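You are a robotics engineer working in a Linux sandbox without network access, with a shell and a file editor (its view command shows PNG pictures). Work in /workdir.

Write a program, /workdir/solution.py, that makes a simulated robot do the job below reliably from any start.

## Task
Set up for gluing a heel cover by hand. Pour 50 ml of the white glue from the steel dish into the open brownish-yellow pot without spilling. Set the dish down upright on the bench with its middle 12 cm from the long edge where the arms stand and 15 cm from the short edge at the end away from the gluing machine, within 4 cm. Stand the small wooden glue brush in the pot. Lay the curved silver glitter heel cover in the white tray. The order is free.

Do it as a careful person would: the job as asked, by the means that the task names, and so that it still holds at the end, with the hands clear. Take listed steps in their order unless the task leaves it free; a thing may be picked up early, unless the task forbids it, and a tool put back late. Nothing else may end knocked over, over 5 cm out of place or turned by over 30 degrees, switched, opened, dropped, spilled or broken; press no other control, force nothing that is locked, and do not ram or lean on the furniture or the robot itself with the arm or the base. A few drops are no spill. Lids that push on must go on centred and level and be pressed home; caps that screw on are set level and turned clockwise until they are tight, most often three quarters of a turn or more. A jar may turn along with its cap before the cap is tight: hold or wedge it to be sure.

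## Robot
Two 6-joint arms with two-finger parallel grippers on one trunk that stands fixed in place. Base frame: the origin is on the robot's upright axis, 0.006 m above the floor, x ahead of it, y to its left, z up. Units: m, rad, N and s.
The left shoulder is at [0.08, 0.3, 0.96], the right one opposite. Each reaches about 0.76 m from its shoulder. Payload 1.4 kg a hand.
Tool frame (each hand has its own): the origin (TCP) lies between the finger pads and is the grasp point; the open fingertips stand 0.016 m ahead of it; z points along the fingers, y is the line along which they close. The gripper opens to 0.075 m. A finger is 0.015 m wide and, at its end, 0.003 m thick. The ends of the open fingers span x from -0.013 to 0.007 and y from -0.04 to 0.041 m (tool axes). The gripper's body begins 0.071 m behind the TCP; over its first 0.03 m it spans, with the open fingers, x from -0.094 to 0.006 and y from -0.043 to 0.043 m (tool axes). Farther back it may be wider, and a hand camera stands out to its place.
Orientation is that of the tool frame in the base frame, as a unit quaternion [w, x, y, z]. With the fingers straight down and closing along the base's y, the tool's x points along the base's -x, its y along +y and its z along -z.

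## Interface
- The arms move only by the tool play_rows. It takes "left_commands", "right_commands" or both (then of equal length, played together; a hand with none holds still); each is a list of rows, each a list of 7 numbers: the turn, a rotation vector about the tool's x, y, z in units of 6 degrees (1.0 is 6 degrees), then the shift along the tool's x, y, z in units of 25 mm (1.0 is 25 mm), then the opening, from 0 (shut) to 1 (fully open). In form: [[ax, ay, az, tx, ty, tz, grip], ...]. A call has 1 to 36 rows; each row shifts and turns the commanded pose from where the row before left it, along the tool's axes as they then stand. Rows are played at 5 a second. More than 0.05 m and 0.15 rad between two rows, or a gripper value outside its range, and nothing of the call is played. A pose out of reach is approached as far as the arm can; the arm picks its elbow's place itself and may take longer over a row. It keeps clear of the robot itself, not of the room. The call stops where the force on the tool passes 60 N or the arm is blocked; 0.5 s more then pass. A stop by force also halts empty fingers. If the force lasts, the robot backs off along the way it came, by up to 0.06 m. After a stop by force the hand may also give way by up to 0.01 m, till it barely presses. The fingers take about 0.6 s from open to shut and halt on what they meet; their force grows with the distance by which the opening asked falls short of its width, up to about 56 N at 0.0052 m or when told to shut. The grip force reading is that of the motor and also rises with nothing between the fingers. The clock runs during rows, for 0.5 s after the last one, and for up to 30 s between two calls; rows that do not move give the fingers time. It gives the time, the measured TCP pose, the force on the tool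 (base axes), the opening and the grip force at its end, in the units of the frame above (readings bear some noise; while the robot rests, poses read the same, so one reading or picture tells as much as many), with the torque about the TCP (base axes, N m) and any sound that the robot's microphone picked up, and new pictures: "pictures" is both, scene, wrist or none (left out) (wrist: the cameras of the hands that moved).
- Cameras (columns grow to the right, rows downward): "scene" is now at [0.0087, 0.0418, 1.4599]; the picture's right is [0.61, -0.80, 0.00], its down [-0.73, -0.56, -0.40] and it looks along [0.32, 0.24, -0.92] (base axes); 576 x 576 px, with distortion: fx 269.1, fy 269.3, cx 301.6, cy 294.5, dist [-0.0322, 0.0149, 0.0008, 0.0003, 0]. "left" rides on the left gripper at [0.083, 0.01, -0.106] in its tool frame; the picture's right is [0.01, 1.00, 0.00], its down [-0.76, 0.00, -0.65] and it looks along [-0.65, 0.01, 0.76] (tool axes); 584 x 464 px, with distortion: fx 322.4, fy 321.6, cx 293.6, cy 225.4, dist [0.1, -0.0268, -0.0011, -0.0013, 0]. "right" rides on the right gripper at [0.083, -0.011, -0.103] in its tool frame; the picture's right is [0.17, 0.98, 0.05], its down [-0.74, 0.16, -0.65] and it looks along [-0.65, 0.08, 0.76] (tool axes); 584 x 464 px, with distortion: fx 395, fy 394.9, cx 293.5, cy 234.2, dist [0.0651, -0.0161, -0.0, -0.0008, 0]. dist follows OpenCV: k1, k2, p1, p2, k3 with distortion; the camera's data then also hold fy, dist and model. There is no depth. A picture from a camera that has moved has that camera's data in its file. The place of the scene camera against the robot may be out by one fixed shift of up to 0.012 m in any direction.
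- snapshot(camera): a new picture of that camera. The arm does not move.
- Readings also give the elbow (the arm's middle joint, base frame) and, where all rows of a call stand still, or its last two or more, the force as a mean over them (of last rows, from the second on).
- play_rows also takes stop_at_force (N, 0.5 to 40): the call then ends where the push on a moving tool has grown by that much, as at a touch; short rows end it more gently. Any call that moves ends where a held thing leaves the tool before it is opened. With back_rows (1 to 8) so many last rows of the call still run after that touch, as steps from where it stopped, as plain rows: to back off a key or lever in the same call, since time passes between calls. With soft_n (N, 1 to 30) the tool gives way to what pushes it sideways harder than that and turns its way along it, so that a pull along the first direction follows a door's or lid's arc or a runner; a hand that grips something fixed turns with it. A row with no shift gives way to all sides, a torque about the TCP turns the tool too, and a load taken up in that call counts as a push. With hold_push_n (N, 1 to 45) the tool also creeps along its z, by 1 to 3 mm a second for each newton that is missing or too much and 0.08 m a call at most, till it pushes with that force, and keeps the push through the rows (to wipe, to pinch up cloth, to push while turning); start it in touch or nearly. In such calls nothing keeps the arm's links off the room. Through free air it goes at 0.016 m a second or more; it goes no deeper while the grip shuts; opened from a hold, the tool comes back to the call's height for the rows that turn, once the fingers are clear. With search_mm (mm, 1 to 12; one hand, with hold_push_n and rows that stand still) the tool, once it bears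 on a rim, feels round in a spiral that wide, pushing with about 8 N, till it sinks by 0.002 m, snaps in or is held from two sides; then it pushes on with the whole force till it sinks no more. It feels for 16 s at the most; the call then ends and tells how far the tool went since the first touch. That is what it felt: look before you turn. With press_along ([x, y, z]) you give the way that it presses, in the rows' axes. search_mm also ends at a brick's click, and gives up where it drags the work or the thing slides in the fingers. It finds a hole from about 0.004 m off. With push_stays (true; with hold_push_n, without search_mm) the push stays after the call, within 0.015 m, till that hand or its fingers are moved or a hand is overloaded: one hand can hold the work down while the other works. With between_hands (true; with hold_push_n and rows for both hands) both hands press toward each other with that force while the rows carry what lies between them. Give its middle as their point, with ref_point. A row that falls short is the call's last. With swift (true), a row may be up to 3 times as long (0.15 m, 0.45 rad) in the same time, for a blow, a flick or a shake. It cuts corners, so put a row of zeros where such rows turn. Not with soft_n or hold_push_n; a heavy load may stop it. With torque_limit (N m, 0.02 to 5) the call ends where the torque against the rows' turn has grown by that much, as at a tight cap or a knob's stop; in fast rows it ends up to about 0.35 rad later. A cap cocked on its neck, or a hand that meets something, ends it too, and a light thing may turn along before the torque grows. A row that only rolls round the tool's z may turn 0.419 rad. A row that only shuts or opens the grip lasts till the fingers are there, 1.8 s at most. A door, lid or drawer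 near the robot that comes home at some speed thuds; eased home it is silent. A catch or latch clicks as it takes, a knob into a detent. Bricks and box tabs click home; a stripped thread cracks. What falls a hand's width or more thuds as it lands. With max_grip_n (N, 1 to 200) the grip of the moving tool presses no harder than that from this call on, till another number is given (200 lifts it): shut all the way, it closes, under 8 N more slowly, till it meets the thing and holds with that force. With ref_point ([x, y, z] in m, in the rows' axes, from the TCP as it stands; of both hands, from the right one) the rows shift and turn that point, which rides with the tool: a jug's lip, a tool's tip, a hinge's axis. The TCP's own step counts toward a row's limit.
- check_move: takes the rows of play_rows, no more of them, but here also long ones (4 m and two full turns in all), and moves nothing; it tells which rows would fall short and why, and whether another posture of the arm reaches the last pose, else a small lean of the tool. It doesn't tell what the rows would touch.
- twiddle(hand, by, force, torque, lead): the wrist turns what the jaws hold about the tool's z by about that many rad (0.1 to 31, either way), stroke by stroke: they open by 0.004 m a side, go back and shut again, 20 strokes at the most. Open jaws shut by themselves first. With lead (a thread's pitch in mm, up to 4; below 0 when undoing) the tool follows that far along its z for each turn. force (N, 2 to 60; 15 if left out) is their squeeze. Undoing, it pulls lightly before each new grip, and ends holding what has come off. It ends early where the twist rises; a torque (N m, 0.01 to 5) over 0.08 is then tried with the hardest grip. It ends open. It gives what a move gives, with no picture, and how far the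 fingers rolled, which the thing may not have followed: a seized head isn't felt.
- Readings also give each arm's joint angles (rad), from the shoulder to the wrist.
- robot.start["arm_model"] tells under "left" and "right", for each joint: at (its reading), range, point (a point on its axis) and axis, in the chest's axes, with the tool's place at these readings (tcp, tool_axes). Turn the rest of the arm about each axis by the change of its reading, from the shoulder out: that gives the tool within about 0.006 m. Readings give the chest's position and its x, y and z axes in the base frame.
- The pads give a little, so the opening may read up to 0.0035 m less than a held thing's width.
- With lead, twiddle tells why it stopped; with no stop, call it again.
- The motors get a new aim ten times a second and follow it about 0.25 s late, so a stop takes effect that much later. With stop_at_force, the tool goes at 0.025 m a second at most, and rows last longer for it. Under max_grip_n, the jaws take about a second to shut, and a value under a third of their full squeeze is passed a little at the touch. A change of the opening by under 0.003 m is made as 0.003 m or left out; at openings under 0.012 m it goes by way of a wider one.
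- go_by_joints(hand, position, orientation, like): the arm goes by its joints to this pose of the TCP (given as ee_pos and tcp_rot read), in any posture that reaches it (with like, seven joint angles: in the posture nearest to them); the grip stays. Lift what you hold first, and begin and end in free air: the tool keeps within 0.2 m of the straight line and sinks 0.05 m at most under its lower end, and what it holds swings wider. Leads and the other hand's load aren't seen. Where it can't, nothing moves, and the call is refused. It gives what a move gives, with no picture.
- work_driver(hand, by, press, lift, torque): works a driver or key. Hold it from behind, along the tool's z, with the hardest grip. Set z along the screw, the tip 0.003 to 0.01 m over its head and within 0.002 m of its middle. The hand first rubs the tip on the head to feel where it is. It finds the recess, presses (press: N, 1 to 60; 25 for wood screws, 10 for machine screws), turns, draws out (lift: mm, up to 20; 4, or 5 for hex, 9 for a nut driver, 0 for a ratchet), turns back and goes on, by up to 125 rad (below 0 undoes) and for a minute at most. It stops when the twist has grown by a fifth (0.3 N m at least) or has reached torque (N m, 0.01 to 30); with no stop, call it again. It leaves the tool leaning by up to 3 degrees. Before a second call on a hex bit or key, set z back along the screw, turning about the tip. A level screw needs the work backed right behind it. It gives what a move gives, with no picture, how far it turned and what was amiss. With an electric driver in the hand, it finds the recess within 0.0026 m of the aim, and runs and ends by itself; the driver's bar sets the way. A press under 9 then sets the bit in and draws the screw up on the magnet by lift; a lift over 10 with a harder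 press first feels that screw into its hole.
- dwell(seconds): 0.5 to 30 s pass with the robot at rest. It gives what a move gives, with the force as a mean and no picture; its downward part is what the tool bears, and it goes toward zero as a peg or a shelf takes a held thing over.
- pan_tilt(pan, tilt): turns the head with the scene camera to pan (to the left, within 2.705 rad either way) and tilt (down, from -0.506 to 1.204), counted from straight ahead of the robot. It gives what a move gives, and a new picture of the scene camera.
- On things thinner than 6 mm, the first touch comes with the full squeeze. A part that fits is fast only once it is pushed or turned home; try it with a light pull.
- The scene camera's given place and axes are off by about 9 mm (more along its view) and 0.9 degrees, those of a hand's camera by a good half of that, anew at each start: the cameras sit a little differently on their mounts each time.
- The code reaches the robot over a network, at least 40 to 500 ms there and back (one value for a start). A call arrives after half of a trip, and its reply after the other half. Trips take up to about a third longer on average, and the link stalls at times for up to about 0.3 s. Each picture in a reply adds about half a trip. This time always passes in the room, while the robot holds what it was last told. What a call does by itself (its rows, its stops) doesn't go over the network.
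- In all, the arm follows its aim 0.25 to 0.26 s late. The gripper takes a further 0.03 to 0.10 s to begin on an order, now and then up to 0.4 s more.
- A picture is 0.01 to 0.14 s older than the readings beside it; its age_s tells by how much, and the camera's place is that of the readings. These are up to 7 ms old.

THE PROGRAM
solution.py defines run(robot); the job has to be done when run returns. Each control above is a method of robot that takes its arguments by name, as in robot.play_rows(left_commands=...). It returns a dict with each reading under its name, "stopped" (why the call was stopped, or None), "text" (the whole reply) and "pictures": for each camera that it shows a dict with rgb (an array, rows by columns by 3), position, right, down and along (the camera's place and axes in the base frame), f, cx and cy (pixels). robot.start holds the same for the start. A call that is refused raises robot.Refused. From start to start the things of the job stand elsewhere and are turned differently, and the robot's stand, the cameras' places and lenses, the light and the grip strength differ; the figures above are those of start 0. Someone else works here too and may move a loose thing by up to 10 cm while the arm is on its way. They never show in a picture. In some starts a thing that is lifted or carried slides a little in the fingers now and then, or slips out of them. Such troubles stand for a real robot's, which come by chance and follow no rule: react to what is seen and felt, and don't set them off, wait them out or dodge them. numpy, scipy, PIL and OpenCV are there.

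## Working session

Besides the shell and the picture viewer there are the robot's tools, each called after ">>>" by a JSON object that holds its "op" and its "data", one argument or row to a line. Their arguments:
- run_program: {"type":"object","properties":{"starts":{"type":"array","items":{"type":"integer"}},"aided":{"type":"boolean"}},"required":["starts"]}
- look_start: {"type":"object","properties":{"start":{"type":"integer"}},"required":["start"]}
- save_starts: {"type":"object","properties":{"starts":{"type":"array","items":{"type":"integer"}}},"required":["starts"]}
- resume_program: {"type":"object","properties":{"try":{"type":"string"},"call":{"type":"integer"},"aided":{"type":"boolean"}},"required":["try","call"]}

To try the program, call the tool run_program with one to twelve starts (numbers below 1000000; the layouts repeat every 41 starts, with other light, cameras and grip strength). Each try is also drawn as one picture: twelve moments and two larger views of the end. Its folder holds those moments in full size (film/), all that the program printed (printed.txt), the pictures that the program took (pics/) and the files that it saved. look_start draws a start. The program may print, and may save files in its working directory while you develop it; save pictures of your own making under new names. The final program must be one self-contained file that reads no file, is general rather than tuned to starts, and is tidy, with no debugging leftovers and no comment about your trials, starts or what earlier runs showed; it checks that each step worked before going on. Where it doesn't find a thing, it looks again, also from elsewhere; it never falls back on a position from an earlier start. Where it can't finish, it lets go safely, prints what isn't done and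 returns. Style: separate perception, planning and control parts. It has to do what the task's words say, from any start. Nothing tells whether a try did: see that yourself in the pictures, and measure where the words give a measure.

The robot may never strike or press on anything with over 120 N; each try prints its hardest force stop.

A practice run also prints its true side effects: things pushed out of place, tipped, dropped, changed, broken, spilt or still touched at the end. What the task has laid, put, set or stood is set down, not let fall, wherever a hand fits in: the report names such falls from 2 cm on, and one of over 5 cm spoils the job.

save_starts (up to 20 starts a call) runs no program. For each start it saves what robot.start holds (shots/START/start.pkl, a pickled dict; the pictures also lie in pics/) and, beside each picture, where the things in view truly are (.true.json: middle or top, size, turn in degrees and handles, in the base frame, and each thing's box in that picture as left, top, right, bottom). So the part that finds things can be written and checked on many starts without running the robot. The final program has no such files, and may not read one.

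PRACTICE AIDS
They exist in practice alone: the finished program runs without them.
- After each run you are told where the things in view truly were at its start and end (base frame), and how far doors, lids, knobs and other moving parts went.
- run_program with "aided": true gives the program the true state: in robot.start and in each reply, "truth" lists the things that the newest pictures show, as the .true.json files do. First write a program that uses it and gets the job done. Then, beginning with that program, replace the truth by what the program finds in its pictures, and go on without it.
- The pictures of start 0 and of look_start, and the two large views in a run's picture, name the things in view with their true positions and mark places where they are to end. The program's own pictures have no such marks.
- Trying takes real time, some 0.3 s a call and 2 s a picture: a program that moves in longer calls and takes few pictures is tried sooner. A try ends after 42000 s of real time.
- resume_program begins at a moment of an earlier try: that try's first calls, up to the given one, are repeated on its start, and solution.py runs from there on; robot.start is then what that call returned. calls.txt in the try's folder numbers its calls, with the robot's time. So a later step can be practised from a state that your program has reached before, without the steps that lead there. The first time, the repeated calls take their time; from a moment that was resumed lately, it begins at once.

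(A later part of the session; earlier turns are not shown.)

```bash
cd /workdir && cat src/30_flat.py src/40_kin.py src/50_room.py
```

```text
# ---- things that lie flat ---------------------------------------------------
def mirrored(half, flip):
    """A closed outline from one half of it."""
    half = np.array(half, float) * 1e-3
    return tuple(map(tuple, np.vstack([half, half[::-1] * flip, half[:1]])))


def paleness(tone):
    return np.maximum(tone @ np.float32([0.3, -1.0, 1.0]), -0.05)


def yellowness(tone):
    return np.maximum(tone @ np.float32([0.3, 0.0, -1.0]), -0.05)


# Outlines run anticlockwise (mm).  The brush's head is toward +x, the cover's back toward +y.
Pattern = namedtuple("Pattern", "name outline height feature least")
COVER = Pattern("heel cover", mirrored(
    [(0, -14.5), (20, -16.5), (40, -22), (73, -30), (79, -19), (80, -8), (60, 2), (40, 9), (20, 13),
     (0, 14.5)], [-1, 1]), 0.001, paleness, 0.55)
BRUSH = Pattern("brush", mirrored(
    [(-57.5, -3), (-30, -4.8), (0, -4.6), (13, -3.8), (14, -7.5), (31, -7.5), (57.5, -9.5)],
    [1, -1]), BRUSH_RADIUS, yellowness, 0.5)
TRAY = Pattern("tray", mirrored(
    [(-85, -38), (-82, -46), (-73, -50), (73, -50), (82, -46), (85, -38)], [1, -1]), TRAY_SIZE[2], paleness, 0.5)

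Sighting = namedtuple("Sighting", "pose size score")


def along_outline(outline, spacing):
    """Evenly spaced points of an outline and its inward normals there."""
    run = np.r_[0, np.cumsum(np.linalg.norm(np.diff(outline, axis=0), axis=1))]
    marks = np.linspace(0, run[-1], int(run[-1] / spacing) + 2)
    points = np.c_[np.interp(marks, run, outline[:, 0]), np.interp(marks, run, outline[:, 1])]
    return (points[1:] + points[:-1]) / 2, unit(np.diff(points, axis=0)) @ [[0, 1], [-1, 0]]


class Chart:
    """A view redrawn from above, as if all that it shows lay in one level plane."""

    def __init__(self, view, frame, xs, ys, cell):
        self.frame, self.cell, self.corner = frame, cell, np.array([xs[0], ys[0]])
        self.x, self.y = np.meshgrid(np.arange(*xs, cell), np.arange(*ys, cell))
        self.points = frame.to_world(np.stack([self.x, self.y, 0 * self.x], -1))
        pixels = view.project(self.points)
        self.shown = view.shows(pixels)
        self.tone = tones(sample(blur(view.rgb, 0.6), pixels))

    def slopes(self, feature, soft=0.15):
        """The feature's gradient, with all clear edges of about unit length."""
        smooth = blur(feature, 1.0)
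        slope = np.stack([cv2.Sobel(smooth, -1, 1, 0), cv2.Sobel(smooth, -1, 0, 1)], -1)
        weight = morph(self.shown, cv2.MORPH_ERODE, 1) / (np.linalg.norm(slope, axis=-1) + soft)
        return (slope * weight[..., None]).astype(np.float32)

    def match(self, outline, slopes, angles, allowed, ample=0.7):
        """Where an outline, higher inside than outside, best follows the slopes.

        Its score suffers if less than an ample share of it shows.
        """
        points, normals = along_outline(outline, self.cell)
        half = int(np.linalg.norm(points, axis=1).max() / self.cell) + 1
        best = (-1.0,)
        for angle in angles:
            spin = turn_z(angle)[:2, :2].T
            columns, rows = (np.round(points @ spin / self.cell).astype(int) + half).T
            kernel = np.zeros((2 * half + 1, 2 * half + 1, 2), np.float32)
            np.add.at(kernel, (rows, columns), normals @ spin)
            score = allowed * sum(cv2.filter2D(slopes[..., i], -1, kernel[..., i],
                                               borderType=cv2.BORDER_CONSTANT) for i in range(2))
            at = score.argmax()
            best = max(best, (score.flat[at], self.x.flat[at], self.y.flat[at], angle))

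        def cells(x):
            return (points @ turn_z(x[2])[:2, :2].T * x[3] + x[:2] - self.corner) / self.cell

        def agreement(x):
            return (sample(slopes, cells(x)) * (normals @ turn_z(x[2])[:2, :2].T)).sum(1).mean()

        start = np.r_[best[1:], 1.0]
        steps = np.vstack([np.zeros(4), np.diag([self.cell, self.cell, 0.03, 0.03])])
        x = minimize(lambda x: 4 * (x[3] - 1) ** 2 - agreement(x), start, method="Nelder-Mead",
                     options=dict(initial_simplex=start + steps, xatol=2e-4, fatol=1e-3)).x
        shown = sample(self.shown.astype(np.float32), cells(x)).mean()
        return Sighting(self.frame @ Pose(np.r_[x[:2], 0], turn_z(x[2])), x[3],
                        agreement(x) / max(shown, ample))


class Bench(namedtuple("Bench", "frame scale")):
    """The bench top.  Its frame is at the front corner away from the machine, y to the back."""

    @property
    def z(self):
        return self.frame.p[2]

    @property
    def strip(self):
        return STRIP_WIDTH * self.scale

    @property
    def goal(self):
        return self.frame.to_world([-GOAL_FROM_END, GOAL_FROM_FRONT, 0])

    def chart(self, view, height, near=None, reach=0.0):
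        """A chart of the bare strip, or of a part of it, with tones taken against the wood's."""
        middle = self.frame.to_world([-0.5, 0.15, 0]) if near is None else near
        cell = np.clip(0.7 * np.linalg.norm(middle - view.pose.p) / view.lens[0, 0], 0.0015, 0.0025)
        x, y, _ = self.frame.to_local(middle)
        wide, deep = (0.6, 0.28) if near is None else (reach, reach)
        chart = Chart(view, self.frame.raised(height), (x - wide, x + wide), (y - deep, y + deep), cell)
        bare = chart.tone[chart.shown & (chart.y > 0) & (chart.y < self.strip) & (chart.x < 0)]
        if len(bare) < 500:
            return None
        warmth = bare[:, 1] - bare[:, 2]
        chart.tone -= np.median(bare[warmth >= np.percentile(warmth, 25)], axis=0)
        return chart


def find_flat(view, bench, pattern, known=None):
    """A sighting of a flat thing on the bench, anywhere or not far from a known pose, or None."""
    chart = bench.chart(view, pattern.height * bench.scale, known and known.p, 0.22)
    if chart is None:
        return None
    chart.shown &= (chart.y > -0.06) & (chart.x < -0.005)
    outline, slopes = np.multiply(pattern.outline, bench.scale), chart.slopes(pattern.feature(chart.tone))
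    yaw = bearing(bench.frame.R.T @ known.R[:, 0]) if known else 0.0
    half = 90 if pattern is TRAY else 180
    found = chart.match(outline, slopes, yaw + np.radians(np.arange(-half, half, 5)),
                        (chart.y > -0.015) & (chart.x < -0.04))
    if known:
        same = chart.match(outline, slopes, yaw + np.radians([-5, 0, 5]),
                           np.linalg.norm((chart.points - known.p) * FLAT, axis=-1) < 0.02, ample=0.4)
        found = max(same, found, key=lambda sighting: sighting.score)
        if found is same and same.score > 0.8 * pattern.least:
            return same
    return found if found.score > pattern.least else None


def cover_share(view, tray, scale):
    """The share of the tray's floor that has the cover's bluish glitter."""
    span = np.outer(TRAY_SIZE[:2] / 2 - 0.017, [-scale, scale])
    chart = Chart(view, tray.raised((0.003 - TRAY_SIZE[2]) * scale), *span, 0.0015)
    blue = blur(chart.tone[..., 2] - chart.tone[..., 1], 1.0)[chart.shown]
    return (abs(blue - np.median(blue)) > 0.06).mean() if len(blue) else 0.0


def changed_share(before, after):
    """The share of a vessel's opening that looks unlike it did, narrow fringes aside."""
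    change, inside = after[0] - before[0], before[1]
    change -= np.median(change[inside], axis=0)
    return morph(inside & (np.linalg.norm(change, axis=-1) > 0.25), cv2.MORPH_OPEN, 1).sum() / inside.sum()


def find_edge(chart, axis, around, span):
    """Where, near a guess, the colour changes along a whole straight line of the chart."""
    tone, shown = (a if axis == 0 else a.swapaxes(0, 1) for a in (chart.tone, chart.shown))
    across, along = (chart.x[0], chart.y[:, 0]) if axis == 0 else (chart.y[:, 0], chart.x[0])
    rows = (along > span[0]) & (along < span[1])
    smooth = cv2.blur(tone[rows], (1, 9)) * np.float32([0.5, 2, 2])
    step = np.linalg.norm(smooth[:, 4:] - smooth[:, :-4], axis=-1)
    step *= shown[rows, 4:] & shown[rows, :-4]
    strength = (step / (step + 0.15)).mean(0) * np.exp(-((across[2:-2] - around) / 0.03) ** 2)
    peak = slice(max(strength.argmax() - 2, 0), strength.argmax() + 3)
    return np.average(across[2:-2][peak], weights=strength[peak] ** 4 + 1e-12)


def find_bench(view):
    """The bench, from the corner of its white mat and its own edges, or None."""
    chart = Chart(view, Pose(UP * BENCH_HEIGHT, np.eye(3)), (0.1, 1.5), (-0.8, 0.7), 0.005)
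    usual, bright = np.percentile(chart.tone[chart.shown, 0], [40, 97])
    white = np.clip(((chart.tone[..., 0] - usual) / (bright - usual) - 0.3) * 2, 0, 1) * chart.shown
    middle = np.array([-0.2, 0.1])
    corner = np.array([(-0.6, 0.0), (0.0, 0.0), (0.0, 0.45)]) - middle
    mat = chart.match(corner, chart.slopes(white, 0.8), np.radians(np.arange(-135, 0, 1.5)),
                      blur(white, 12) > 0.15)
    if mat.score < 0.3:
        return None
    frame = mat.pose @ Pose(np.r_[-middle * mat.size - [0, STRIP_WIDTH], 0], np.eye(3))
    chart = Chart(view, frame, (-0.65, 0.1), (-0.1, 0.36), 0.002)
    front, back = (find_edge(chart, 1, y, (-0.6, -0.02)) for y in (0.0, STRIP_WIDTH))
    corner = frame.to_world([find_edge(chart, 0, 0.005, (0.02, 0.24)), front, 0])
    # A larger bench is also higher, so the strip's apparent width gives both.
    eye = view.pose.p[2]
    size = (back - front) / STRIP_WIDTH / (eye - BENCH_HEIGHT)
    scale = size * eye / (1 + size * BENCH_HEIGHT)
    return Bench(Pose(view.at_height(corner, BENCH_HEIGHT * scale), frame.R), scale)


def find_vessel(view, bench, shape, near=None, reach=0.12):
    """A vessel that stands on the bench, found by its colour and then its outline, or None."""
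    chart = bench.chart(view, shape.height * bench.scale * 0.6, near, reach + 0.05)
    if chart is None:
        return None
    if shape is POT:
        like = np.clip(-chart.tone[..., 2] / 0.8, 0, 1) * (chart.tone[..., 0] < 0.15) * chart.shown
    else:
        like = np.clip(paleness(chart.tone) / 0.25, 0, 1) * chart.shown
    inner, outer = (cv2.filter2D(like, -1, kernel / kernel.sum())
                    for kernel in (disc(shape.top * 0.95 / chart.cell), disc(shape.top * 1.5 / chart.cell)))
    score = (inner - outer) * ((chart.y > 0) & (chart.y < bench.strip + 0.05) & (chart.x < 0))
    finder, found = VesselFinder(view), []
    while score.max() > 0.1 and len(found) < 5:
        spot = chart.points.reshape(-1, 3)[score.argmax()]
        score[np.linalg.norm(chart.points - spot, axis=-1) < 0.06] = 0
        guess = Vessel(shape, bench.scale, spot + UP * shape.height * bench.scale * 0.4,
                       level=0.022 if shape is DISH else None)
        vessel = finder.find_filled(guess, 0.025) if shape is DISH else finder.find(guess, 0.025)
        if vessel and abs(vessel.centre[2] - guess.centre[2]) > 0.12 * (view.pose.p[2] - bench.z):
            vessel = None
        if vessel and vessel.support > 0.85:
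            return vessel
        found.append(vessel)
    return max((v for v in found if v and v.support > 0.68), key=lambda v: v.support, default=None)


# =============================================================================
# Planning
# =============================================================================
class Kinematics:
    """Closed-form kinematics of one arm.

    Its angles are: swing, shoulder, elbow, wrist pitch, wrist yaw and roll.
    """

    def __init__(self, model, chest):
        used = [0, 1, 3, 4, 5, 6]
        point = np.array(model["point"])[used] + chest
        axis = np.array(model["axis"])[used]
        tool = Pose(np.array(model["tcp"]) + chest, np.array(model["tool_axes"]).T)
        wrist = point[4] + axis[4] * ((point[5] - point[4]) @ axis[4])
        self.base = np.r_[point[0, :2], point[1, 2]]
        self.lengths = [apart(point[0], point[1]), np.linalg.norm(point[2] - point[1]),
                        np.linalg.norm(point[3] - point[2]), np.linalg.norm(wrist - point[3])]
        self.wrist = tool.to_local(wrist)
        now = self.angles(tool)
        link = turn_z(now[0]) @ turn_y(now[1:4].sum())
        own_axes = [UP, link[:, 1], link[:, 1], link[:, 1], link[:, 0], tool.R[:, 2]]
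        sign = np.sign((axis * own_axes).sum(1))
        room = np.array(model["range"])[used] - np.array(model["at"])[used, None]
        self.low, self.high = np.sort(now[:, None] + sign[:, None] * room, axis=1).T
        self.low[2] = 0.2       # the elbow stays bent

    def angles(self, tool):
        offset, upper, fore, link = self.lengths
        x, y, z = tool.p + tool.R @ self.wrist - self.base
        swing = math.atan2(y, x)
        axes = turn_z(-swing) @ tool.R
        pitch = math.atan2(axes[0, 2], axes[2, 2]) % (2 * math.pi)
        out, rise = math.hypot(x, y) - offset - link * math.sin(pitch), z - link * math.cos(pitch)
        cosine = (out * out + rise * rise - upper ** 2 - fore ** 2) / (2 * upper * fore)
        if abs(cosine) > 1:
            return None
        elbow = math.acos(cosine)
        shoulder = math.atan2(out, rise) - math.atan2(fore * math.sin(elbow), upper + fore * cosine)
        return np.array([swing, shoulder, elbow, pitch - shoulder - elbow,
                         -math.asin(min(1.0, max(-1.0, axes[1, 2]))), math.atan2(axes[1, 0], axes[1, 1])])

    def joints(self, angles):
        """Where the shoulder, the elbow and the two wrist joints are."""
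        slopes = np.r_[math.pi / 2, np.cumsum(angles[1:4])]
        out, rise = np.cumsum(self.lengths * np.sin(slopes)), np.cumsum(self.lengths * np.cos(slopes))
        return self.base + out[:, None] * heading(angles[0]) + rise[:, None] * UP

    def tool(self, angles):
        axes = turn_z(angles[0]) @ turn_y(angles[1:4].sum()) @ turn_x(angles[4]) @ turn_z(angles[5])
        return Pose(self.joints(angles)[-1] - axes @ self.wrist, axes)

    def slack(self, tool):
        """How far (rad) the joint nearest its end is from it; below 0 if out of reach."""
        angles = self.angles(tool)
        return -1.0 if angles is None else min((angles - self.low).min(), (self.high - angles).min())


class ArmModel:
    """An arm's reach and bulk, and what has been learnt about the errors of its readings."""

    # Sections of a finger: z, x from, x to, thickness.
    FINGER = np.array([(0.016, -0.001, 0.007, 0.003), (-0.010, -0.016, 0.003, 0.012),
                       (-0.040, -0.042, -0.004, 0.028), (-0.071, -0.075, -0.011, 0.044)])

    def __init__(self, kinematics, camera):
        self.kinematics = kinematics
        self.mount = camera.pose            # the hand camera in the tool's frame, as given
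        top = camera.rays([camera.lens[0, 2], 12])[0]
        self.sight_limit = math.atan2(-top[0], top[2])      # the picture's top, from the tool's z
        self.camera_shift = np.zeros(3)     # the error of that place
        self.droop = np.zeros(3)            # read against true orientation, in the arm's plane
        self.offset = np.zeros(3)           # true against read position

    def error(self, tool):
        swing = bearing(tool.to_world(self.kinematics.wrist) - self.kinematics.base)
        return turn(turn_z(swing) @ self.droop)

    def as_read(self, tool):
        return Pose(tool.p - self.offset, self.error(tool.shifted(-self.offset)) @ tool.R)

    def as_true(self, tool):
        return Pose(tool.p + self.offset, self.error(tool).T @ tool.R)

    def learn_upright(self, tool, seen_up):
        """Correct the droop from how a plumb line appears with the tool at this pose."""
        swing = bearing(tool.to_world(self.kinematics.wrist) - self.kinematics.base)
        self.droop = self.droop + turn_z(-swing) @ turn_vector(turn_onto(UP, seen_up))

    def camera(self, tool):
        return tool @ self.mount.shifted(self.camera_shift)

    def slack(self, tool):
        return self.kinematics.slack(self.as_read(tool))

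    def outward(self, point):
        return bearing(point - self.kinematics.base)

    def hand_hulls(self, opening, margin=0.002):
        """Convex parts that cover the fingers and the gripper's body (tool axes)."""
        hulls = [np.array(list(itertools.product((-0.094, 0.012), (-0.09, 0.09), (-0.064, -0.10))))]
        for side in (-1, 1):
            for pair in zip(self.FINGER, self.FINGER[1:]):
                hulls.append(np.array([(x, side * (opening / 2 + y), z + margin) for z, a, b, thick in pair
                                       for x in (a - margin, b + margin) for y in (-margin, thick + margin)]))
        return hulls

    def hand_balls(self, opening):
        """Balls (x, y, z, radius in tool axes) that cover the hand but for the fingers' ends."""
        balls = [(-0.044, 0, -0.125, 0.036), (*(self.mount.p - self.mount.R[:, 2] * 0.01), 0.026),
                 (0.035, 0, -0.105, 0.018)]
        for side in (-1, 1):
            balls += [(-0.014, side * (opening / 2 + 0.008), -0.026, 0.014),
                      (-0.032, side * (opening / 2 + 0.018), -0.055, 0.023)]
            balls += [(x, side * 0.028, -0.087, 0.021) for x in (-0.078, -0.044, -0.010)]
        return np.array(balls)

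    def balls(self, tool, opening):
        """Balls that cover the hand and the arm (base frame)."""
        hand = self.hand_balls(opening)
        hand[:, :3] = tool.to_world(hand[:, :3])
        angles = self.kinematics.angles(self.as_read(tool))
        if angles is None:
            return hand
        shoulder, elbow, pitch, wrist = self.kinematics.joints(angles)
        arm = np.vstack([np.linspace(shoulder, elbow, 6)[3:], np.linspace(elbow, pitch, 6)[1:], [wrist]])
        return np.vstack([hand, np.c_[arm, np.full(len(arm), 0.048)]])


# ---- the room and free moves ------------------------------------------------
TRUNK = np.array([(-0.1, -0.415, 0.85), (0.172, 0.415, 0.895)])      # the plate that bears the arms
# Boxes in the bench's frame at scale 1: the top, then what stands on the mat, the machine, the shelves.
BENCH_BOXES = np.array([[(-1.5, 0.0, -0.8), (0.0, 1.0, 0.0)], [(-1.5, 0.23, 0.0), (0.0, 1.0, 0.025)],
                        [(-0.2, 0.27, 0.0), (0.0, 1.0, 0.045)], [(-1.5, 0.27, 0.0), (-0.55, 1.0, 0.09)],
                        [(-1.5, 0.45, 0.0), (0.0, 1.0, 0.13)], [(-0.3, 0.45, 0.0), (0.0, 1.0, 0.25)],
                        [(-1.5, 0.45, 0.0), (-1.15, 1.0, 0.40)], [(0.2, 0.0, -0.8), (0.8, 1.0, 0.8)]])
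ARM_BERTH = 0.052       # the robot lets its arms come no closer
NO_LOAD = np.zeros((0, 4))


def box_distance(points, box):
    beyond = np.maximum(box[0] - points, points - box[1])
    return np.linalg.norm(np.maximum(beyond, 0), axis=-1) + np.minimum(beyond.max(-1), 0)


def as_balls(points, radius):
    return np.c_[points, np.broadcast_to(radius, len(points))]


def carried_balls(pose, balls):
    return np.c_[pose.to_world(balls[:, :3]), balls[:, 3]]


def ball_distance(points, balls):
    return (np.linalg.norm(points[:, None] - balls[:, :3], axis=2) - balls[:, 3]).min(1)


def share_in_sight(eye, points, balls):
    """The share of the points that no ball hides from the eye."""
    rays, centres = unit(points - eye), balls[:, :3] - eye
    along = np.clip(rays @ centres.T, 0, np.linalg.norm(points - eye, axis=1)[:, None])
    return (np.linalg.norm(rays[:, None] * along[..., None] - centres, axis=2) > balls[:, 3]).all(1).mean()


def box_corners(box):
    return np.array(list(itertools.product(*np.transpose(box))))


def vessel_distance(points, vessel):
    """Distance to a vessel, taken as solid."""
    x, y, z = vessel.frame.to_local(points).T
    radius = vessel.radius + vessel.flare * np.clip(z, -vessel.height, 0)
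    beyond = np.c_[np.hypot(x, y) - radius, np.maximum(z, -vessel.height - z)]
    return np.linalg.norm(np.maximum(beyond, 0), axis=1) + np.minimum(beyond.max(1), 0)


class Room:
    """What an arm has to keep clear of: the bench, the things on it and the other arm."""

    def __init__(self, bench, places, other_arm):
        self.bench, self.tray, self.other_arm = bench, places.get(TRAY), other_arm
        self.balls = other_arm + [0, 0, 0, ARM_BERTH]
        self.vessels = [place for place in places.values() if isinstance(place, Vessel)]
        if BRUSH in places:
            line = np.linspace(-0.45, 0.45, 7)[:, None] * [BRUSH_LENGTH, 0, 0]
            self.balls = np.vstack([self.balls, as_balls(places[BRUSH].to_world(line), 0.007)])

    def clearance(self, balls):
        points = balls[:, :3]
        gaps = [box_distance(points, TRUNK), ball_distance(points, self.balls)]
        gaps += [vessel_distance(points, vessel) for vessel in self.vessels]
        if self.bench is None:
            gaps.append(points[:, 2] - BENCH_HEIGHT - 0.16)
        else:
            local = self.bench.frame.to_local(points)[:, None]
            gaps.append(box_distance(local, BENCH_BOXES.swapaxes(0, 1) * self.bench.scale).min(1))
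        if self.tray is not None:
            local = self.tray.to_local(points)
            aside = box_distance(local[:, :2], np.outer([-0.5, 0.5], TRAY_SIZE[:2] * self.bench.scale))
            gaps.append(np.hypot(aside, np.maximum(local[:, 2], 0)))
        return (np.min(gaps, axis=0) - balls[:, 3]).min()


def straight(start, end):
    """Closely spaced poses on the straight way between two."""
    distance, angle = start.gap(end)
    count = int(max(distance / 0.02, angle / 0.12)) + 1
    return [start.toward(end, share) for share in np.linspace(0, 1, count + 1)]


def tip_balls(opening):
    return np.array([(0.0, side * (opening / 2 + 0.003), 0.006, 0.010) for side in (-1, 1)])


def free_gap(model, room, tool, opening, load=NO_LOAD):
    """The clearance of the whole arm, with its fingertips and a load (balls in tool axes)."""
    ends = carried_balls(tool, np.vstack([tip_balls(opening), load]))
    return room.clearance(np.vstack([model.balls(tool, opening), ends]))


def plan_route(model, room, start, goal, opening, load):
    """A way through free air by the joints, arched over whatever is in between."""
    first, last = (model.kinematics.angles(model.as_read(pose)) for pose in (start, goal))
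    if first is None or last is None:
        raise Trouble("a pose is out of reach")
    shares = np.linspace(0, 1, int(abs(last - first).max() / 0.08) + 6)
    ends = [min(free_gap(model, room, pose, opening, load) - 0.003, 0.03) for pose in (start, goal)]
    if ends[1] < -0.012:
        raise Trouble("something is in the arm's way")
    wanted = np.interp(shares, [0, 0.3, 0.7, 1], [ends[0], 0.03, 0.03, ends[1]])
    if start.gap(goal)[0] < 0.05:
        wanted = np.minimum(wanted, min(ends))
    routes = []
    for arch in np.arange(0, 0.65, 0.08):
        angles = first + shares[:, None] * (last - first)
        angles[:, 1] -= arch * abs(np.sin(np.pi * shares)) ** 0.6
        poses = [model.as_true(model.kinematics.tool(a)) for a in angles]
        spare = min(free_gap(model, room, pose, opening, load) - least for pose, least in zip(poses, wanted))
        if spare >= 0:
            return poses[1:-1] + [goal]
        routes.append((spare, poses[1:-1] + [goal]))
    spare, poses = max(routes, key=lambda route: route[0])
    if spare < -0.02:
        raise Trouble("no clear way for the arm")
    return poses


def hand_axes(outward, pitch=0.0, roll=0.0):
    """Fingers down with the camera toward the shoulder, then leant outward and rolled."""
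    return turn_z(outward) @ turn_y(-pitch) @ FINGERS_DOWN @ turn_z(roll)


def plan_rest(model):
    """Where an arm waits, high and out of the head camera's way."""
    swing, out = (0.4, 0.29) if model.kinematics.base[1] > 0 else (-0.95, 0.30)
    return Pose(model.kinematics.base + heading(swing) * out + UP * 0.06, hand_axes(swing, 0.15))


def plan_look(model, room, target, radius, distance, slope=radians(25), veer=0.0):
    """A pose whose camera shows a thing past the fingers.

    If it can, it looks from so far, so much off plumb, and veering so much from the arm's own direction.
    """
    outward, shares = model.outward(target) + veer, np.linspace(0.1, 0.7, 7)
    body = target + box_corners([(-0.4, -0.4, -0.9), (0.4, 0.4, 0)]) * radius
    options = itertools.product((0, 0.15, 0.3, 0.6), np.arange(-1, 6) * 0.08, *[np.arange(-7, 9) * math.pi / 8] * 2)
    for farther, flatter, aside, roll in sorted(options, key=lambda option: np.abs(option) @ [3, 4, 0.4, 0.15]):
        length = distance * (1 + farther)
        slant = max(radians(22), model.sight_limit + math.asin(radius / length))
        sight = hand_axes(outward + aside, slope + flatter, roll)
        eye, axes = target - sight[:, 2] * length, sight @ turn_y(slant)
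        tool = Pose(eye - axes @ model.mount.p, axes)
        if model.slack(tool) > 0.12 and free_gap(model, room, tool, FULL_OPENING) > 0.03 \
                and (box_distance(eye + np.outer(shares, target - eye), TRUNK) > shares * radius).all() \
                and share_in_sight(eye, body, room.other_arm) > 0.7:
            return tool
    raise Trouble("no pose to look from")
```

```bash
cd /workdir && cat src/60_plans.py src/70_arm.py
```

```text
# ---- grasps and placings ----------------------------------------------------
def reaches(model, *poses):
    return all(model.slack(pose) > 0.07 for pose in poses)


def tightness(gap, ample):
    """A cost that grows as a clearance shrinks below an ample one."""
    return max(0.0, 1 - gap / ample) ** 2


def lifted(model, room, pose, height):
    """The pose raised, and drawn toward the shoulder or off the trunk as far as need be, or None."""
    inward = -heading(model.outward(pose.p))
    for aside in (0, inward * 0.15, inward * 0.3, heading(0) * 0.3, heading(0) * 0.6):
        option = pose.shifted((UP + aside) * height)
        if reaches(model, option) and min(room.clearance(model.balls(pose.toward(option, share), 0.01))
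                                          for share in (0.5, 1)) > 0.006:
            return option
    return None


def cheapest(options):
    """The option whose first entry, its cost, is least; None if there is no possible one."""
    return min((option for option in options if option and option[0] < math.inf),
               key=lambda option: option[0], default=None)


# The cover is pinched up into a fold, with both fingertips pressing on it.
FOLD_OPENING = 0.060
FOLD_PRESS = 0.026      # how far the command goes beyond the touch
FOLD_LIFT = 0.11
FOLD_POINT = np.array([0.002, 0.0, TIP_AHEAD])
FOLD_LOAD = np.array([(0.0, side * 0.03, 0.055, 0.025) for side in (-1, 1)])

CoverPlan = namedtuple("CoverPlan", "cost grasp flip pitch")


def fold_pose(cover, flip, pitch, lean=0.0):
    axes = cover.R @ turn_z(flip + math.pi / 2) @ turn_x(lean) @ turn_y(-pitch) @ FINGERS_DOWN
    return Pose(cover.to_world([0, -0.003, 0]) - axes @ FOLD_POINT, axes)


def plan_laying(model, room, tray, flip, pitch):
    """The cost and tool pose for laying the held cover along the tray, or None."""
    options = []
    changes = itertools.product((0, -0.15, 0.15), np.arange(-3, 4) * 0.17, np.arange(-2, 3) * 0.12, (0, -0.01, 0.01))
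    for cost, (skew, more, lean, aside) in sorted((np.abs(c) @ [2, 1.2, 3, 30], c) for c in changes):
        if options and cost > cheapest(options)[0]:
            break
        for end in (0, math.pi):
            cover = tray @ Pose(UP * (0.004 - TRAY_SIZE[2]) * room.bench.scale, turn_z(end + skew))
            tool = fold_pose(cover.shifted(cover.R[:, 1] * (0.010 + aside)), flip, pitch + more, lean)
            if reaches(model, tool.raised(0.05), tool.raised(-0.015)):
                gap = room.clearance(model.balls(tool, FOLD_OPENING))
                if gap > 0.003 and lifted(model, room, tool, FOLD_LIFT):
                    options.append((cost + 3 * tightness(gap, 0.015), tool))
    return cheapest(options)


def plan_cover(model, room, cover, tray):
    """How an arm best takes the cover to the tray, or None."""
    options = []
    for pitch, flip in itertools.product((0, 0.17, -0.17, 0.34, -0.34, 0.51, -0.51), (0, math.pi)):
        grasp = fold_pose(cover, flip, pitch)
        gap = room.clearance(model.balls(grasp, FOLD_OPENING))
        cost = 1.5 * abs(pitch) + 3 * tightness(gap, 0.015) + tightness(model.slack(grasp), 0.3)
        if gap < 0.002 or options and cost > cheapest(options).cost:
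            continue
        if reaches(model, grasp.raised(-FOLD_PRESS - 0.015), grasp, grasp.raised(0.045)) \
                and lifted(model, room, grasp, FOLD_LIFT):
            laying = plan_laying(model, room, tray, flip, pitch)
            if laying:
                options.append(CoverPlan(cost + laying[0], grasp, flip, pitch))
    return cheapest(options)


# The brush is taken near its handle's end, if it can be with the fingers slanted toward its head.
BRUSH_OPENING = 0.026
BRUSH_HOLD = 0.016      # from the handle's end
BRUSH_LIFT = 0.07
BRUSH_OVER_RIM = 0.025
REGRASP_COST = 1.0

BrushPlan = namedtuple("BrushPlan", "cost grasp stopover")      # with a stopover it is laid down and taken anew


def brush_load(in_hand, scale):
    return as_balls(in_hand.to_world(np.outer([-0.4, 0, 0.22, 0.42], [BRUSH_LENGTH * scale, 0, 0])), 0.011)


def brush_hold(scale, flip, slant, from_end=BRUSH_HOLD):
    """The tool's pose in the frame of the brush."""
    axes = turn_y(-slant) @ turn_z(flip) @ FINGERS_DOWN
    tips = [from_end - BRUSH_LENGTH * scale / 2, 0, -BRUSH_RADIUS]
    return Pose(tips - axes @ [0.001 - 0.006 * axes[2, 0], 0, TIP_AHEAD], axes)


def plan_standing(model, room, pot, in_hand):
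    """The cost and tool pose for standing the held brush in the pot, or None."""
    options = []
    floor = pot.centre - UP * POT.depth * pot.scale
    slants = [(0.0, 0.0)] + list(itertools.product((0.15, 0.28), np.arange(8) * math.pi / 4))
    for drop, (slant, side), spin in itertools.product((0.002, 0.009), slants, np.arange(18) * math.pi / 9):
        cost = 40 * drop + abs(slant - 0.15)
        if options and cost > cheapest(options)[0]:
            continue
        axes = turn(heading(side) * slant) @ turn_z(spin) @ turn_y(math.pi / 2)
        middle = floor + UP * (drop - axes[2, 0] * BRUSH_LENGTH * pot.scale / 2) - axes[:, 0] * FLAT * 0.02
        tool = Pose(middle, axes) @ in_hand.inverse()
        above = tool.raised(pot.height + BRUSH_OVER_RIM)
        if reaches(model, tool, above):
            gap = min(room.clearance(model.balls(pose, BRUSH_OPENING)) for pose in (tool, above))
            if gap > 0.002:
                options.append((cost + 3 * tightness(gap, 0.014) + tightness(model.slack(tool), 0.3), tool))
    return cheapest(options)


def cost_at_brush(model, room, tool):
    """What it costs to have the fingers round the lying brush; infinite if they can't be."""
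    if not (reaches(model, tool.raised(0.04), tool.raised(-0.015)) and lifted(model, room, tool, BRUSH_LIFT)):
        return math.inf
    gap = min(room.clearance(model.balls(tool.raised(z), BRUSH_OPENING)) for z in (0, 0.04))
    return 3 * tightness(gap, 0.012) if gap > 0.002 else math.inf


def plan_stopover(model, room, brush, holds):
    """How to lay the brush where one of the holds, given with their costs, can be had, or None."""
    bench, grasps, best = room.bench, [], None
    for from_end, flip, slant, lean in itertools.product((0.05, 0.02), (0, math.pi), np.arange(-4, 5) * 0.2,
                                                         np.arange(-3, 4) * 0.13):
        grasp = brush @ Pose(np.zeros(3), turn_x(lean)) @ brush_hold(bench.scale, flip, slant, from_end)
        grasps.append((cost_at_brush(model, room, grasp) + 2 * abs(lean) + 0.3 * abs(slant), grasp))
    grasps = [option for option in sorted(grasps, key=lambda option: option[0]) if option[0] < math.inf]
    for x, y, way in itertools.product(np.arange(-0.6, -0.25, 0.05), (0.07, 0.11, 0.15), np.arange(-4, 5) * 0.4):
        spot = bench.frame.to_world([x, y, BRUSH_RADIUS])
        laid = Pose(spot, turn_z(model.outward(spot) + way))
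        if room.clearance(brush_load(laid.raised(0.026), bench.scale)) < 0.018:
            continue
        onward = min(cost + cost_at_brush(model, room, laid @ hold) for cost, hold in holds)
        for cost, grasp in grasps[:8]:
            cost += onward + apart(spot, brush.p) + REGRASP_COST
            if cost < (best.cost if best else math.inf):
                stopover = laid @ brush.inverse() @ grasp
                best = cheapest([best, BrushPlan(cost + cost_at_brush(model, room, stopover), grasp, stopover)])
    return best


def plan_brush(model, room, brush, pot):
    """How to take the brush to the pot, or None.  The room is without the brush."""
    holds, options = [], []
    for flip, slant in itertools.product((0, math.pi), np.arange(-1, 5) * 0.2):
        hold = brush_hold(pot.scale, flip, slant)
        standing = plan_standing(model, room, pot, hold.inverse())
        if standing:
            holds.append((standing[0] + 0.5 * abs(slant - 0.6), hold))
    for (cost, hold), lean in itertools.product(holds, np.arange(-2, 3) * 0.14):
        grasp = brush @ Pose(np.zeros(3), turn_x(lean)) @ hold
        options.append(BrushPlan(cost + 2 * abs(lean) + cost_at_brush(model, room, grasp), grasp, None))
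    direct = cheapest(options)
    if holds and (direct is None or direct.cost > cheapest(holds)[0] + REGRASP_COST):
        options.append(plan_stopover(model, room, brush, sorted(holds, key=lambda option: option[0])[:4]))
    return cheapest(options)


# The dish is held by its wall, above the glue, and tipped over the far side of its rim.
WALL_OPENING = 0.028
DISH_LIFT = 0.11
WALL_POINT = np.array([0.0, 0.0, 0.008])
GLUE_HEAD = 0.0028      # how high glue stands over the lip without running
LIP_BEYOND = 0.010      # the lip's place past the pot's middle, as glue runs back under it
POUR_GAP = 0.010        # between the dish's foot and the pot's rim

Pour = namedtuple("Pour", "cost lip bearing")    # the lip's way from the dish's middle, in tool axes


def tilt_keeping(dish, ml):
    """The tilt at which so much glue stays in the dish."""
    most = radians(72)
    if dish.capacity(most, GLUE_HEAD) > ml:
        return most
    return brentq(lambda tilt: dish.capacity(tilt, GLUE_HEAD) - ml, 0.0, most, xtol=1e-3)


def wall_grasp(dish, side, pitch, flip):
    slope = math.atan(dish.flare)
    axes = turn_z(side) @ turn_y(slope) @ turn_z(flip + math.pi / 2) @ turn_y(-pitch) @ FINGERS_DOWN
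    overlap = 0.008 * math.cos(pitch) + 0.007 * abs(math.sin(pitch))
    depth = np.clip(dish.level * dish.scale - 0.002, 0.011, 0.025) - overlap
    return Pose(dish.wall(side, depth / dish.scale) - axes @ WALL_POINT, axes)


def backed_off(grasp, by):
    """A pose on the way along which the fingers come onto the dish's wall."""
    return grasp.shifted(unit(UP - grasp.R[:, 1] * grasp.R[2, 1] - grasp.R[:, 2] * 0.7) * by)


def pour_pose(in_hand, pour, pot, tilt):
    """The tool pose that holds the dish at a tilt with its lip over the pot."""
    across = unit(np.cross(in_hand.axis, pour.lip))
    out = np.cross(across, in_hand.axis)
    lip = Pose(in_hand.centre + out * in_hand.radius, np.c_[out, across, in_hand.axis])
    under = max(in_hand.height * (math.cos(tilt) - in_hand.flare * math.sin(tilt)), 0.008)
    gap = np.interp(tilt, [0, 0.4], [2.5 * POUR_GAP, POUR_GAP])
    place = pot.centre + heading(pour.bearing) * LIP_BEYOND + UP * (under + gap)
    return Pose(place, turn_z(pour.bearing) @ turn_y(tilt)) @ lip.inverse()


def plan_pour(model, room, in_hand, pot, tilt, eye):
    """Over which side of the dish and in which direction to pour, in sight of an eye, or None."""
    options = []
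    opposite = unit(in_hand.centre - WALL_POINT)
    ring = np.arange(8) * math.pi / 4
    for aside, toward in itertools.product(np.arange(-4, 5) * 0.3, np.arange(24) * math.pi / 12):
        pour = Pour(0.0, turn(in_hand.axis * aside) @ opposite, toward)
        poses = [pour_pose(in_hand, pour, pot, angle) for angle in np.linspace(tilt + 0.12, 0, 4)]
        slack = min(map(model.slack, poses + [poses[-1].raised(0.03)]))
        if slack < 0.09:
            continue
        bodies = [model.balls(pose, 0.0) for pose in poses]
        gap = min(map(room.clearance, bodies))
        if gap > 0.008:
            seen = 0.0
            for pose, body in zip(poses[:3], bodies):
                dish = in_hand.carried(pose)
                both = np.vstack([body, as_balls(dish.wall(ring, 0.02, 0.02), 0.024)])
                seen += share_in_sight(eye, pot.wall(ring, 0.0), both) + 0.4 * share_in_sight(eye, dish.hull(), body)
            options.append(pour._replace(cost=0.25 * abs(aside) + 4.2 - seen + 2 * tightness(gap, 0.035)
                                         + 2 * tightness(slack, 0.4)))
    return cheapest(options)


def level_carry(model, room, in_hand, start, end):
    """Tool poses that take the dish, level and high over the bench, to above a pose."""
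    first, last = (model.kinematics.angles(model.as_read(pose)) for pose in (start, end))
    if first is None or last is None:
        raise Trouble("a pose is out of reach")
    ends = np.array([pose.to_world(in_hand.centre) for pose in (start, end)])
    ends[:, 2] = np.maximum(ends[:, 2], room.bench.z + in_hand.height + DISH_LIFT)
    poses = []
    for angles, centre in zip(np.linspace(first, last, 16), np.linspace(*ends, 16)):
        axes = model.as_true(model.kinematics.tool(angles)).R
        axes = turn_onto(axes @ in_hand.axis, UP) @ axes
        pose = Pose(centre - axes @ in_hand.centre, axes)
        nearer = (pose.shifted(-heading(model.outward(pose.p)) * by) for by in np.arange(0, 0.12, 0.005))
        poses.append(next((option for option in nearer if reaches(model, option)), None))
        if poses[-1] is None or room.clearance(model.balls(poses[-1], 0.0)) < 0:
            raise Trouble("no clear way for the dish")
    return poses


def plan_set_down(model, room, in_hand, tool, spot):
    """The cost and tool pose for standing the held dish at a spot or close by, or None."""
    options = []
    level = turn_onto(tool.R @ in_hand.axis, UP) @ tool.R
    shifts = [np.zeros(3)] + [heading(a * math.pi / 4) * by for a in range(8) for by in (0.01, 0.02)]
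    for shift in shifts:
        centre = spot + shift + UP * in_hand.height
        rim = in_hand.but(centre=centre, axis=UP).wall(np.arange(12)[:, None] * math.pi / 6, [0, 0.028])
        free = room.clearance(as_balls(rim.reshape(-1, 3), 0.0))
        cost = 60 * np.linalg.norm(shift) + 3 * tightness(free, 0.011)
        if free < 0.002 or options and cost > cheapest(options)[0]:
            continue
        for spin in np.arange(-6, 7) * 0.25:
            axes = turn_z(spin) @ level
            pose = Pose(centre - axes @ in_hand.centre, axes)
            if reaches(model, pose.raised(-0.012), pose, backed_off(pose, 0.04)) and lifted(model, room, pose, DISH_LIFT):
                gap = room.clearance(model.balls(pose, WALL_OPENING))
                if gap > 0.004:
                    options.append((cost + 0.1 * abs(spin) + 2 * tightness(gap, 0.02)
                                    + tightness(model.slack(pose), 0.3), pose))
    return cheapest(options)


def plan_dish(model, room, dish, plan_use):
    """The cost and pose of a grasp that lets the dish be used and set down, or None.

    The room is without the dish.  `plan_use` plans the use of the dish as it sits in the hand.
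    """
    grasps = []
    for side, pitch, flip in itertools.product(np.arange(24) * math.pi / 12, np.arange(7) * 0.17, (0, math.pi)):
        grasp = wall_grasp(dish, side, pitch, flip)
        if reaches(model, grasp, backed_off(grasp, 0.08)) and lifted(model, room, grasp, DISH_LIFT):
            gap = min(room.clearance(model.balls(backed_off(grasp, by), WALL_OPENING)) for by in (0, 0.04, 0.08))
            if gap > 0.005:
                grasps.append((0.8 * pitch + 2 * tightness(gap, 0.025) + tightness(model.slack(grasp), 0.3), grasp))
    options = []
    for cost, grasp in sorted(grasps, key=lambda option: option[0]):
        if len(options) >= 12 or options and cost > cheapest(options)[0]:
            break
        in_hand = dish.carried(grasp.inverse())
        down = plan_set_down(model, room, in_hand, grasp, room.bench.goal)
        use = down and plan_use(in_hand)
        if use:
            options.append((cost + down[0] + use[0], grasp))
    return cheapest(options)


# Distance, slope and veer with which the other hand watches the pot.
WATCH_CLOSE = 0.36, radians(36), -0.6
WATCH_AFAR = 0.42, radians(52), -0.4


def plan_watch(model, room, pot, stance):
    """A pose from which a hand's camera shows the pot and the air above it."""
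    return plan_look(model, room, pot.centre, 0.085, *stance)


# =============================================================================
# Control
# =============================================================================
ROW_TIME, ROW_TURN, ROW_SHIFT, MOST_ROWS = 0.2, radians(6), 0.025, 36


class Link:
    """The robot's controls, with the latest readings kept."""

    def __init__(self, robot):
        self.robot, self.readings = robot, dict(robot.start)

    def call(self, control, **arguments):
        try:
            reply = getattr(self.robot, control)(**arguments)
        except self.robot.Refused as refusal:
            raise Trouble(f"the robot refused {control}: {refusal}") from refusal
        self.readings.update(reply)
        return reply


def paced(poses, speed, spin):
    """One pose a row along a path, easing in and out of the given top speeds."""
    gaps = [a.gap(b) for a, b in zip(poses, poses[1:])]
    times = np.r_[0, np.cumsum([max(distance / speed, angle / spin, 1e-6) for distance, angle in gaps])]
    count = math.ceil(times[-1] / ROW_TIME + 1.0)
    pace = np.minimum(np.minimum(np.arange(count), np.arange(count)[::-1]) * 0.5 + 0.5, 1.0)
    places = np.interp(np.cumsum(pace) / pace.sum() * times[-1], times, np.arange(len(poses)))
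    legs = np.minimum(places.astype(int), len(poses) - 2)
    return [poses[leg].toward(poses[leg + 1], place - leg) for leg, place in zip(legs, places)]


class Arm:
    """Moves one arm through true poses and reads its sensors."""

    def __init__(self, link, side):
        self.link, self.side = link, side
        start = link.readings
        self.aim = self.read_pose           # the commanded pose
        self.trim = np.zeros(3)             # added to commands, against the joints' friction
        self.grip = self.opening            # the commanded opening
        self.load = NO_LOAD                 # balls (tool axes) round what hangs from the fingers
        camera = View(start["pictures"].get(side) or link.call("snapshot", camera=side)["pictures"][side])
        camera.pose = self.aim.inverse() @ camera.pose
        self.model = ArmModel(Kinematics(start["arm_model"][side], np.array(start["chest position"])), camera)
        self.camera_shifts = []

    def reading(self, name):
        return self.link.readings[f"{self.side}_{name}"]

    @property
    def read_pose(self):
        return Pose(np.array(self.reading("ee_pos"), float),
                    Rotation.from_quat(np.roll(self.reading("tcp_rot"), -1)).as_matrix())

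    @property
    def pose(self):
        return self.model.as_true(self.read_pose)

    @property
    def goal(self):
        """The true pose that was last asked for."""
        return self.model.as_true(self.aim).shifted(-self.trim)

    @property
    def opening(self):
        return self.reading("grip_width")

    @property
    def holds(self):
        """Whether the fingers are shut on something."""
        return self.grip == 0 and self.opening > 0.0012

    @property
    def balls(self):
        return self.model.balls(self.pose, self.opening)

    def play(self, aims):
        """Send one row for each commanded pose."""
        for first in range(0, len(aims), MOST_ROWS):
            rows = []
            for aim in aims[first:first + MOST_ROWS]:
                step, self.aim = self.aim.inverse() @ aim, aim
                rows.append(np.r_[turn_vector(step.R) / ROW_TURN, step.p / ROW_SHIFT,
                                  np.clip(self.grip / FULL_OPENING, 0, 1)].tolist())
            reply = self.link.call("play_rows", **{f"{self.side}_commands": rows})
            if reply["stopped"] or "out of reach" in reply["text"]:
                self.stay()
                raise Trouble(f"the {self.side} arm stopped: {reply['stopped'] or 'out of reach'}")

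    def stay(self):
        """Make the present pose the commanded one."""
        self.aim, self.trim = self.read_pose, np.zeros(3)
        with suppress(Trouble):
            self.link.call("go_by_joints", hand=self.side, position=self.reading("ee_pos"),
                           orientation=self.reading("tcp_rot"), like=self.reading("joint angles"))

    def follow(self, *paths, speed=0.1, spin=0.5, wait=0.0):
        """Go along paths (each a pose or a list of poses), slowing down between them."""
        paths = [[path] if isinstance(path, Pose) else path for path in paths]
        if min(self.model.slack(pose.shifted(self.trim)) for path in paths for pose in path) < 0.02:
            self.trim = np.zeros(3)
        aims = [self.aim]
        for path in paths:
            aims += paced([aims[-1]] + [self.model.as_read(pose.shifted(self.trim)) for pose in path], speed, spin)
        if min(map(self.model.kinematics.slack, aims[1:])) < min(self.model.kinematics.slack(self.aim), 0):
            raise Trouble(f"a move is out of the {self.side} arm's reach")
        self.play(aims[1:] + aims[-1:] * round(wait / ROW_TIME))

    def travel(self, room, goal):
        """Go to a pose through free air."""
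        route = plan_route(self.model, room, self.goal, goal, max(self.opening, self.grip), self.load)
        self.trim = np.zeros(3)
        self.follow(route, speed=0.22, spin=0.7)

    def settle(self, within=0.002):
        """Take up what friction has left of the way to the goal."""
        goal = self.goal
        for _ in range(3):
            miss = goal.p - self.pose.p
            trim = self.trim + 0.85 * miss
            if np.linalg.norm(miss) < within or np.linalg.norm(trim) > 0.025 \
                    or self.model.slack(goal.shifted(trim)) < 0.02:
                return
            self.trim = trim
            self.follow(goal)

    def touch_down(self, pose, beyond):
        """Sink to a pose, and at most so far beyond it, till the hand just bears on something."""
        self.follow(pose.raised(0.010), speed=0.05)
        self.settle()
        for depth in np.arange(0.004, beyond + 1e-6, 0.004):
            self.follow(pose.raised(-depth), speed=0.025)
            borne = self.pose.p[2] - self.goal.p[2]
            if borne > 0.0035:
                self.follow(self.goal.raised(borne - 0.002))
                return True
        return False

    def press_evenly(self, depth):
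        """Press down, and lean sideways till both fingertips bear alike."""
        self.follow(self.goal.raised(-depth), speed=0.04)
        moments = []
        while len(moments) < 12 and (len(moments) < 3 or abs(np.mean(moments[-3:])) > 0.07):
            moments.append(self.pose.R[:, 0] @ self.reading("moment"))
            lean = turn(self.pose.R[:, 0] * np.clip(0.045 * moments[-1], -0.018, 0.018))
            self.follow(self.goal.turned(lean, self.goal.to_world(FOLD_POINT)))

    def set_grip(self, opening, step=FULL_OPENING):
        """Open or shut the fingers, in steps if it has to be gentle."""
        count = max(1, math.ceil(abs(opening - self.grip) / step))
        for self.grip in np.linspace(self.grip, opening, count + 1)[1:]:
            self.play([self.aim])
        self.play([self.aim])

    def look(self):
        """A view from the hand's camera, at its true pose and with the hand masked."""
        view = View(self.link.call("snapshot", camera=self.side)["pictures"][self.side])
        view.pose = self.pose @ self.model.mount
        if self.opening > 0.045 and len(self.camera_shifts) < 5:
            shift = camera_offset(view, self.pose, self.opening)
            if shift is not None:
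                self.camera_shifts.append(shift)
                self.model.camera_shift = np.median(self.camera_shifts, axis=0)
        view.pose = self.model.camera(self.pose)
        for hull in self.model.hand_hulls(self.opening):
            view.hide(self.pose.to_world(hull))
        view.hide_balls(carried_balls(self.pose, self.load))
        return view
```

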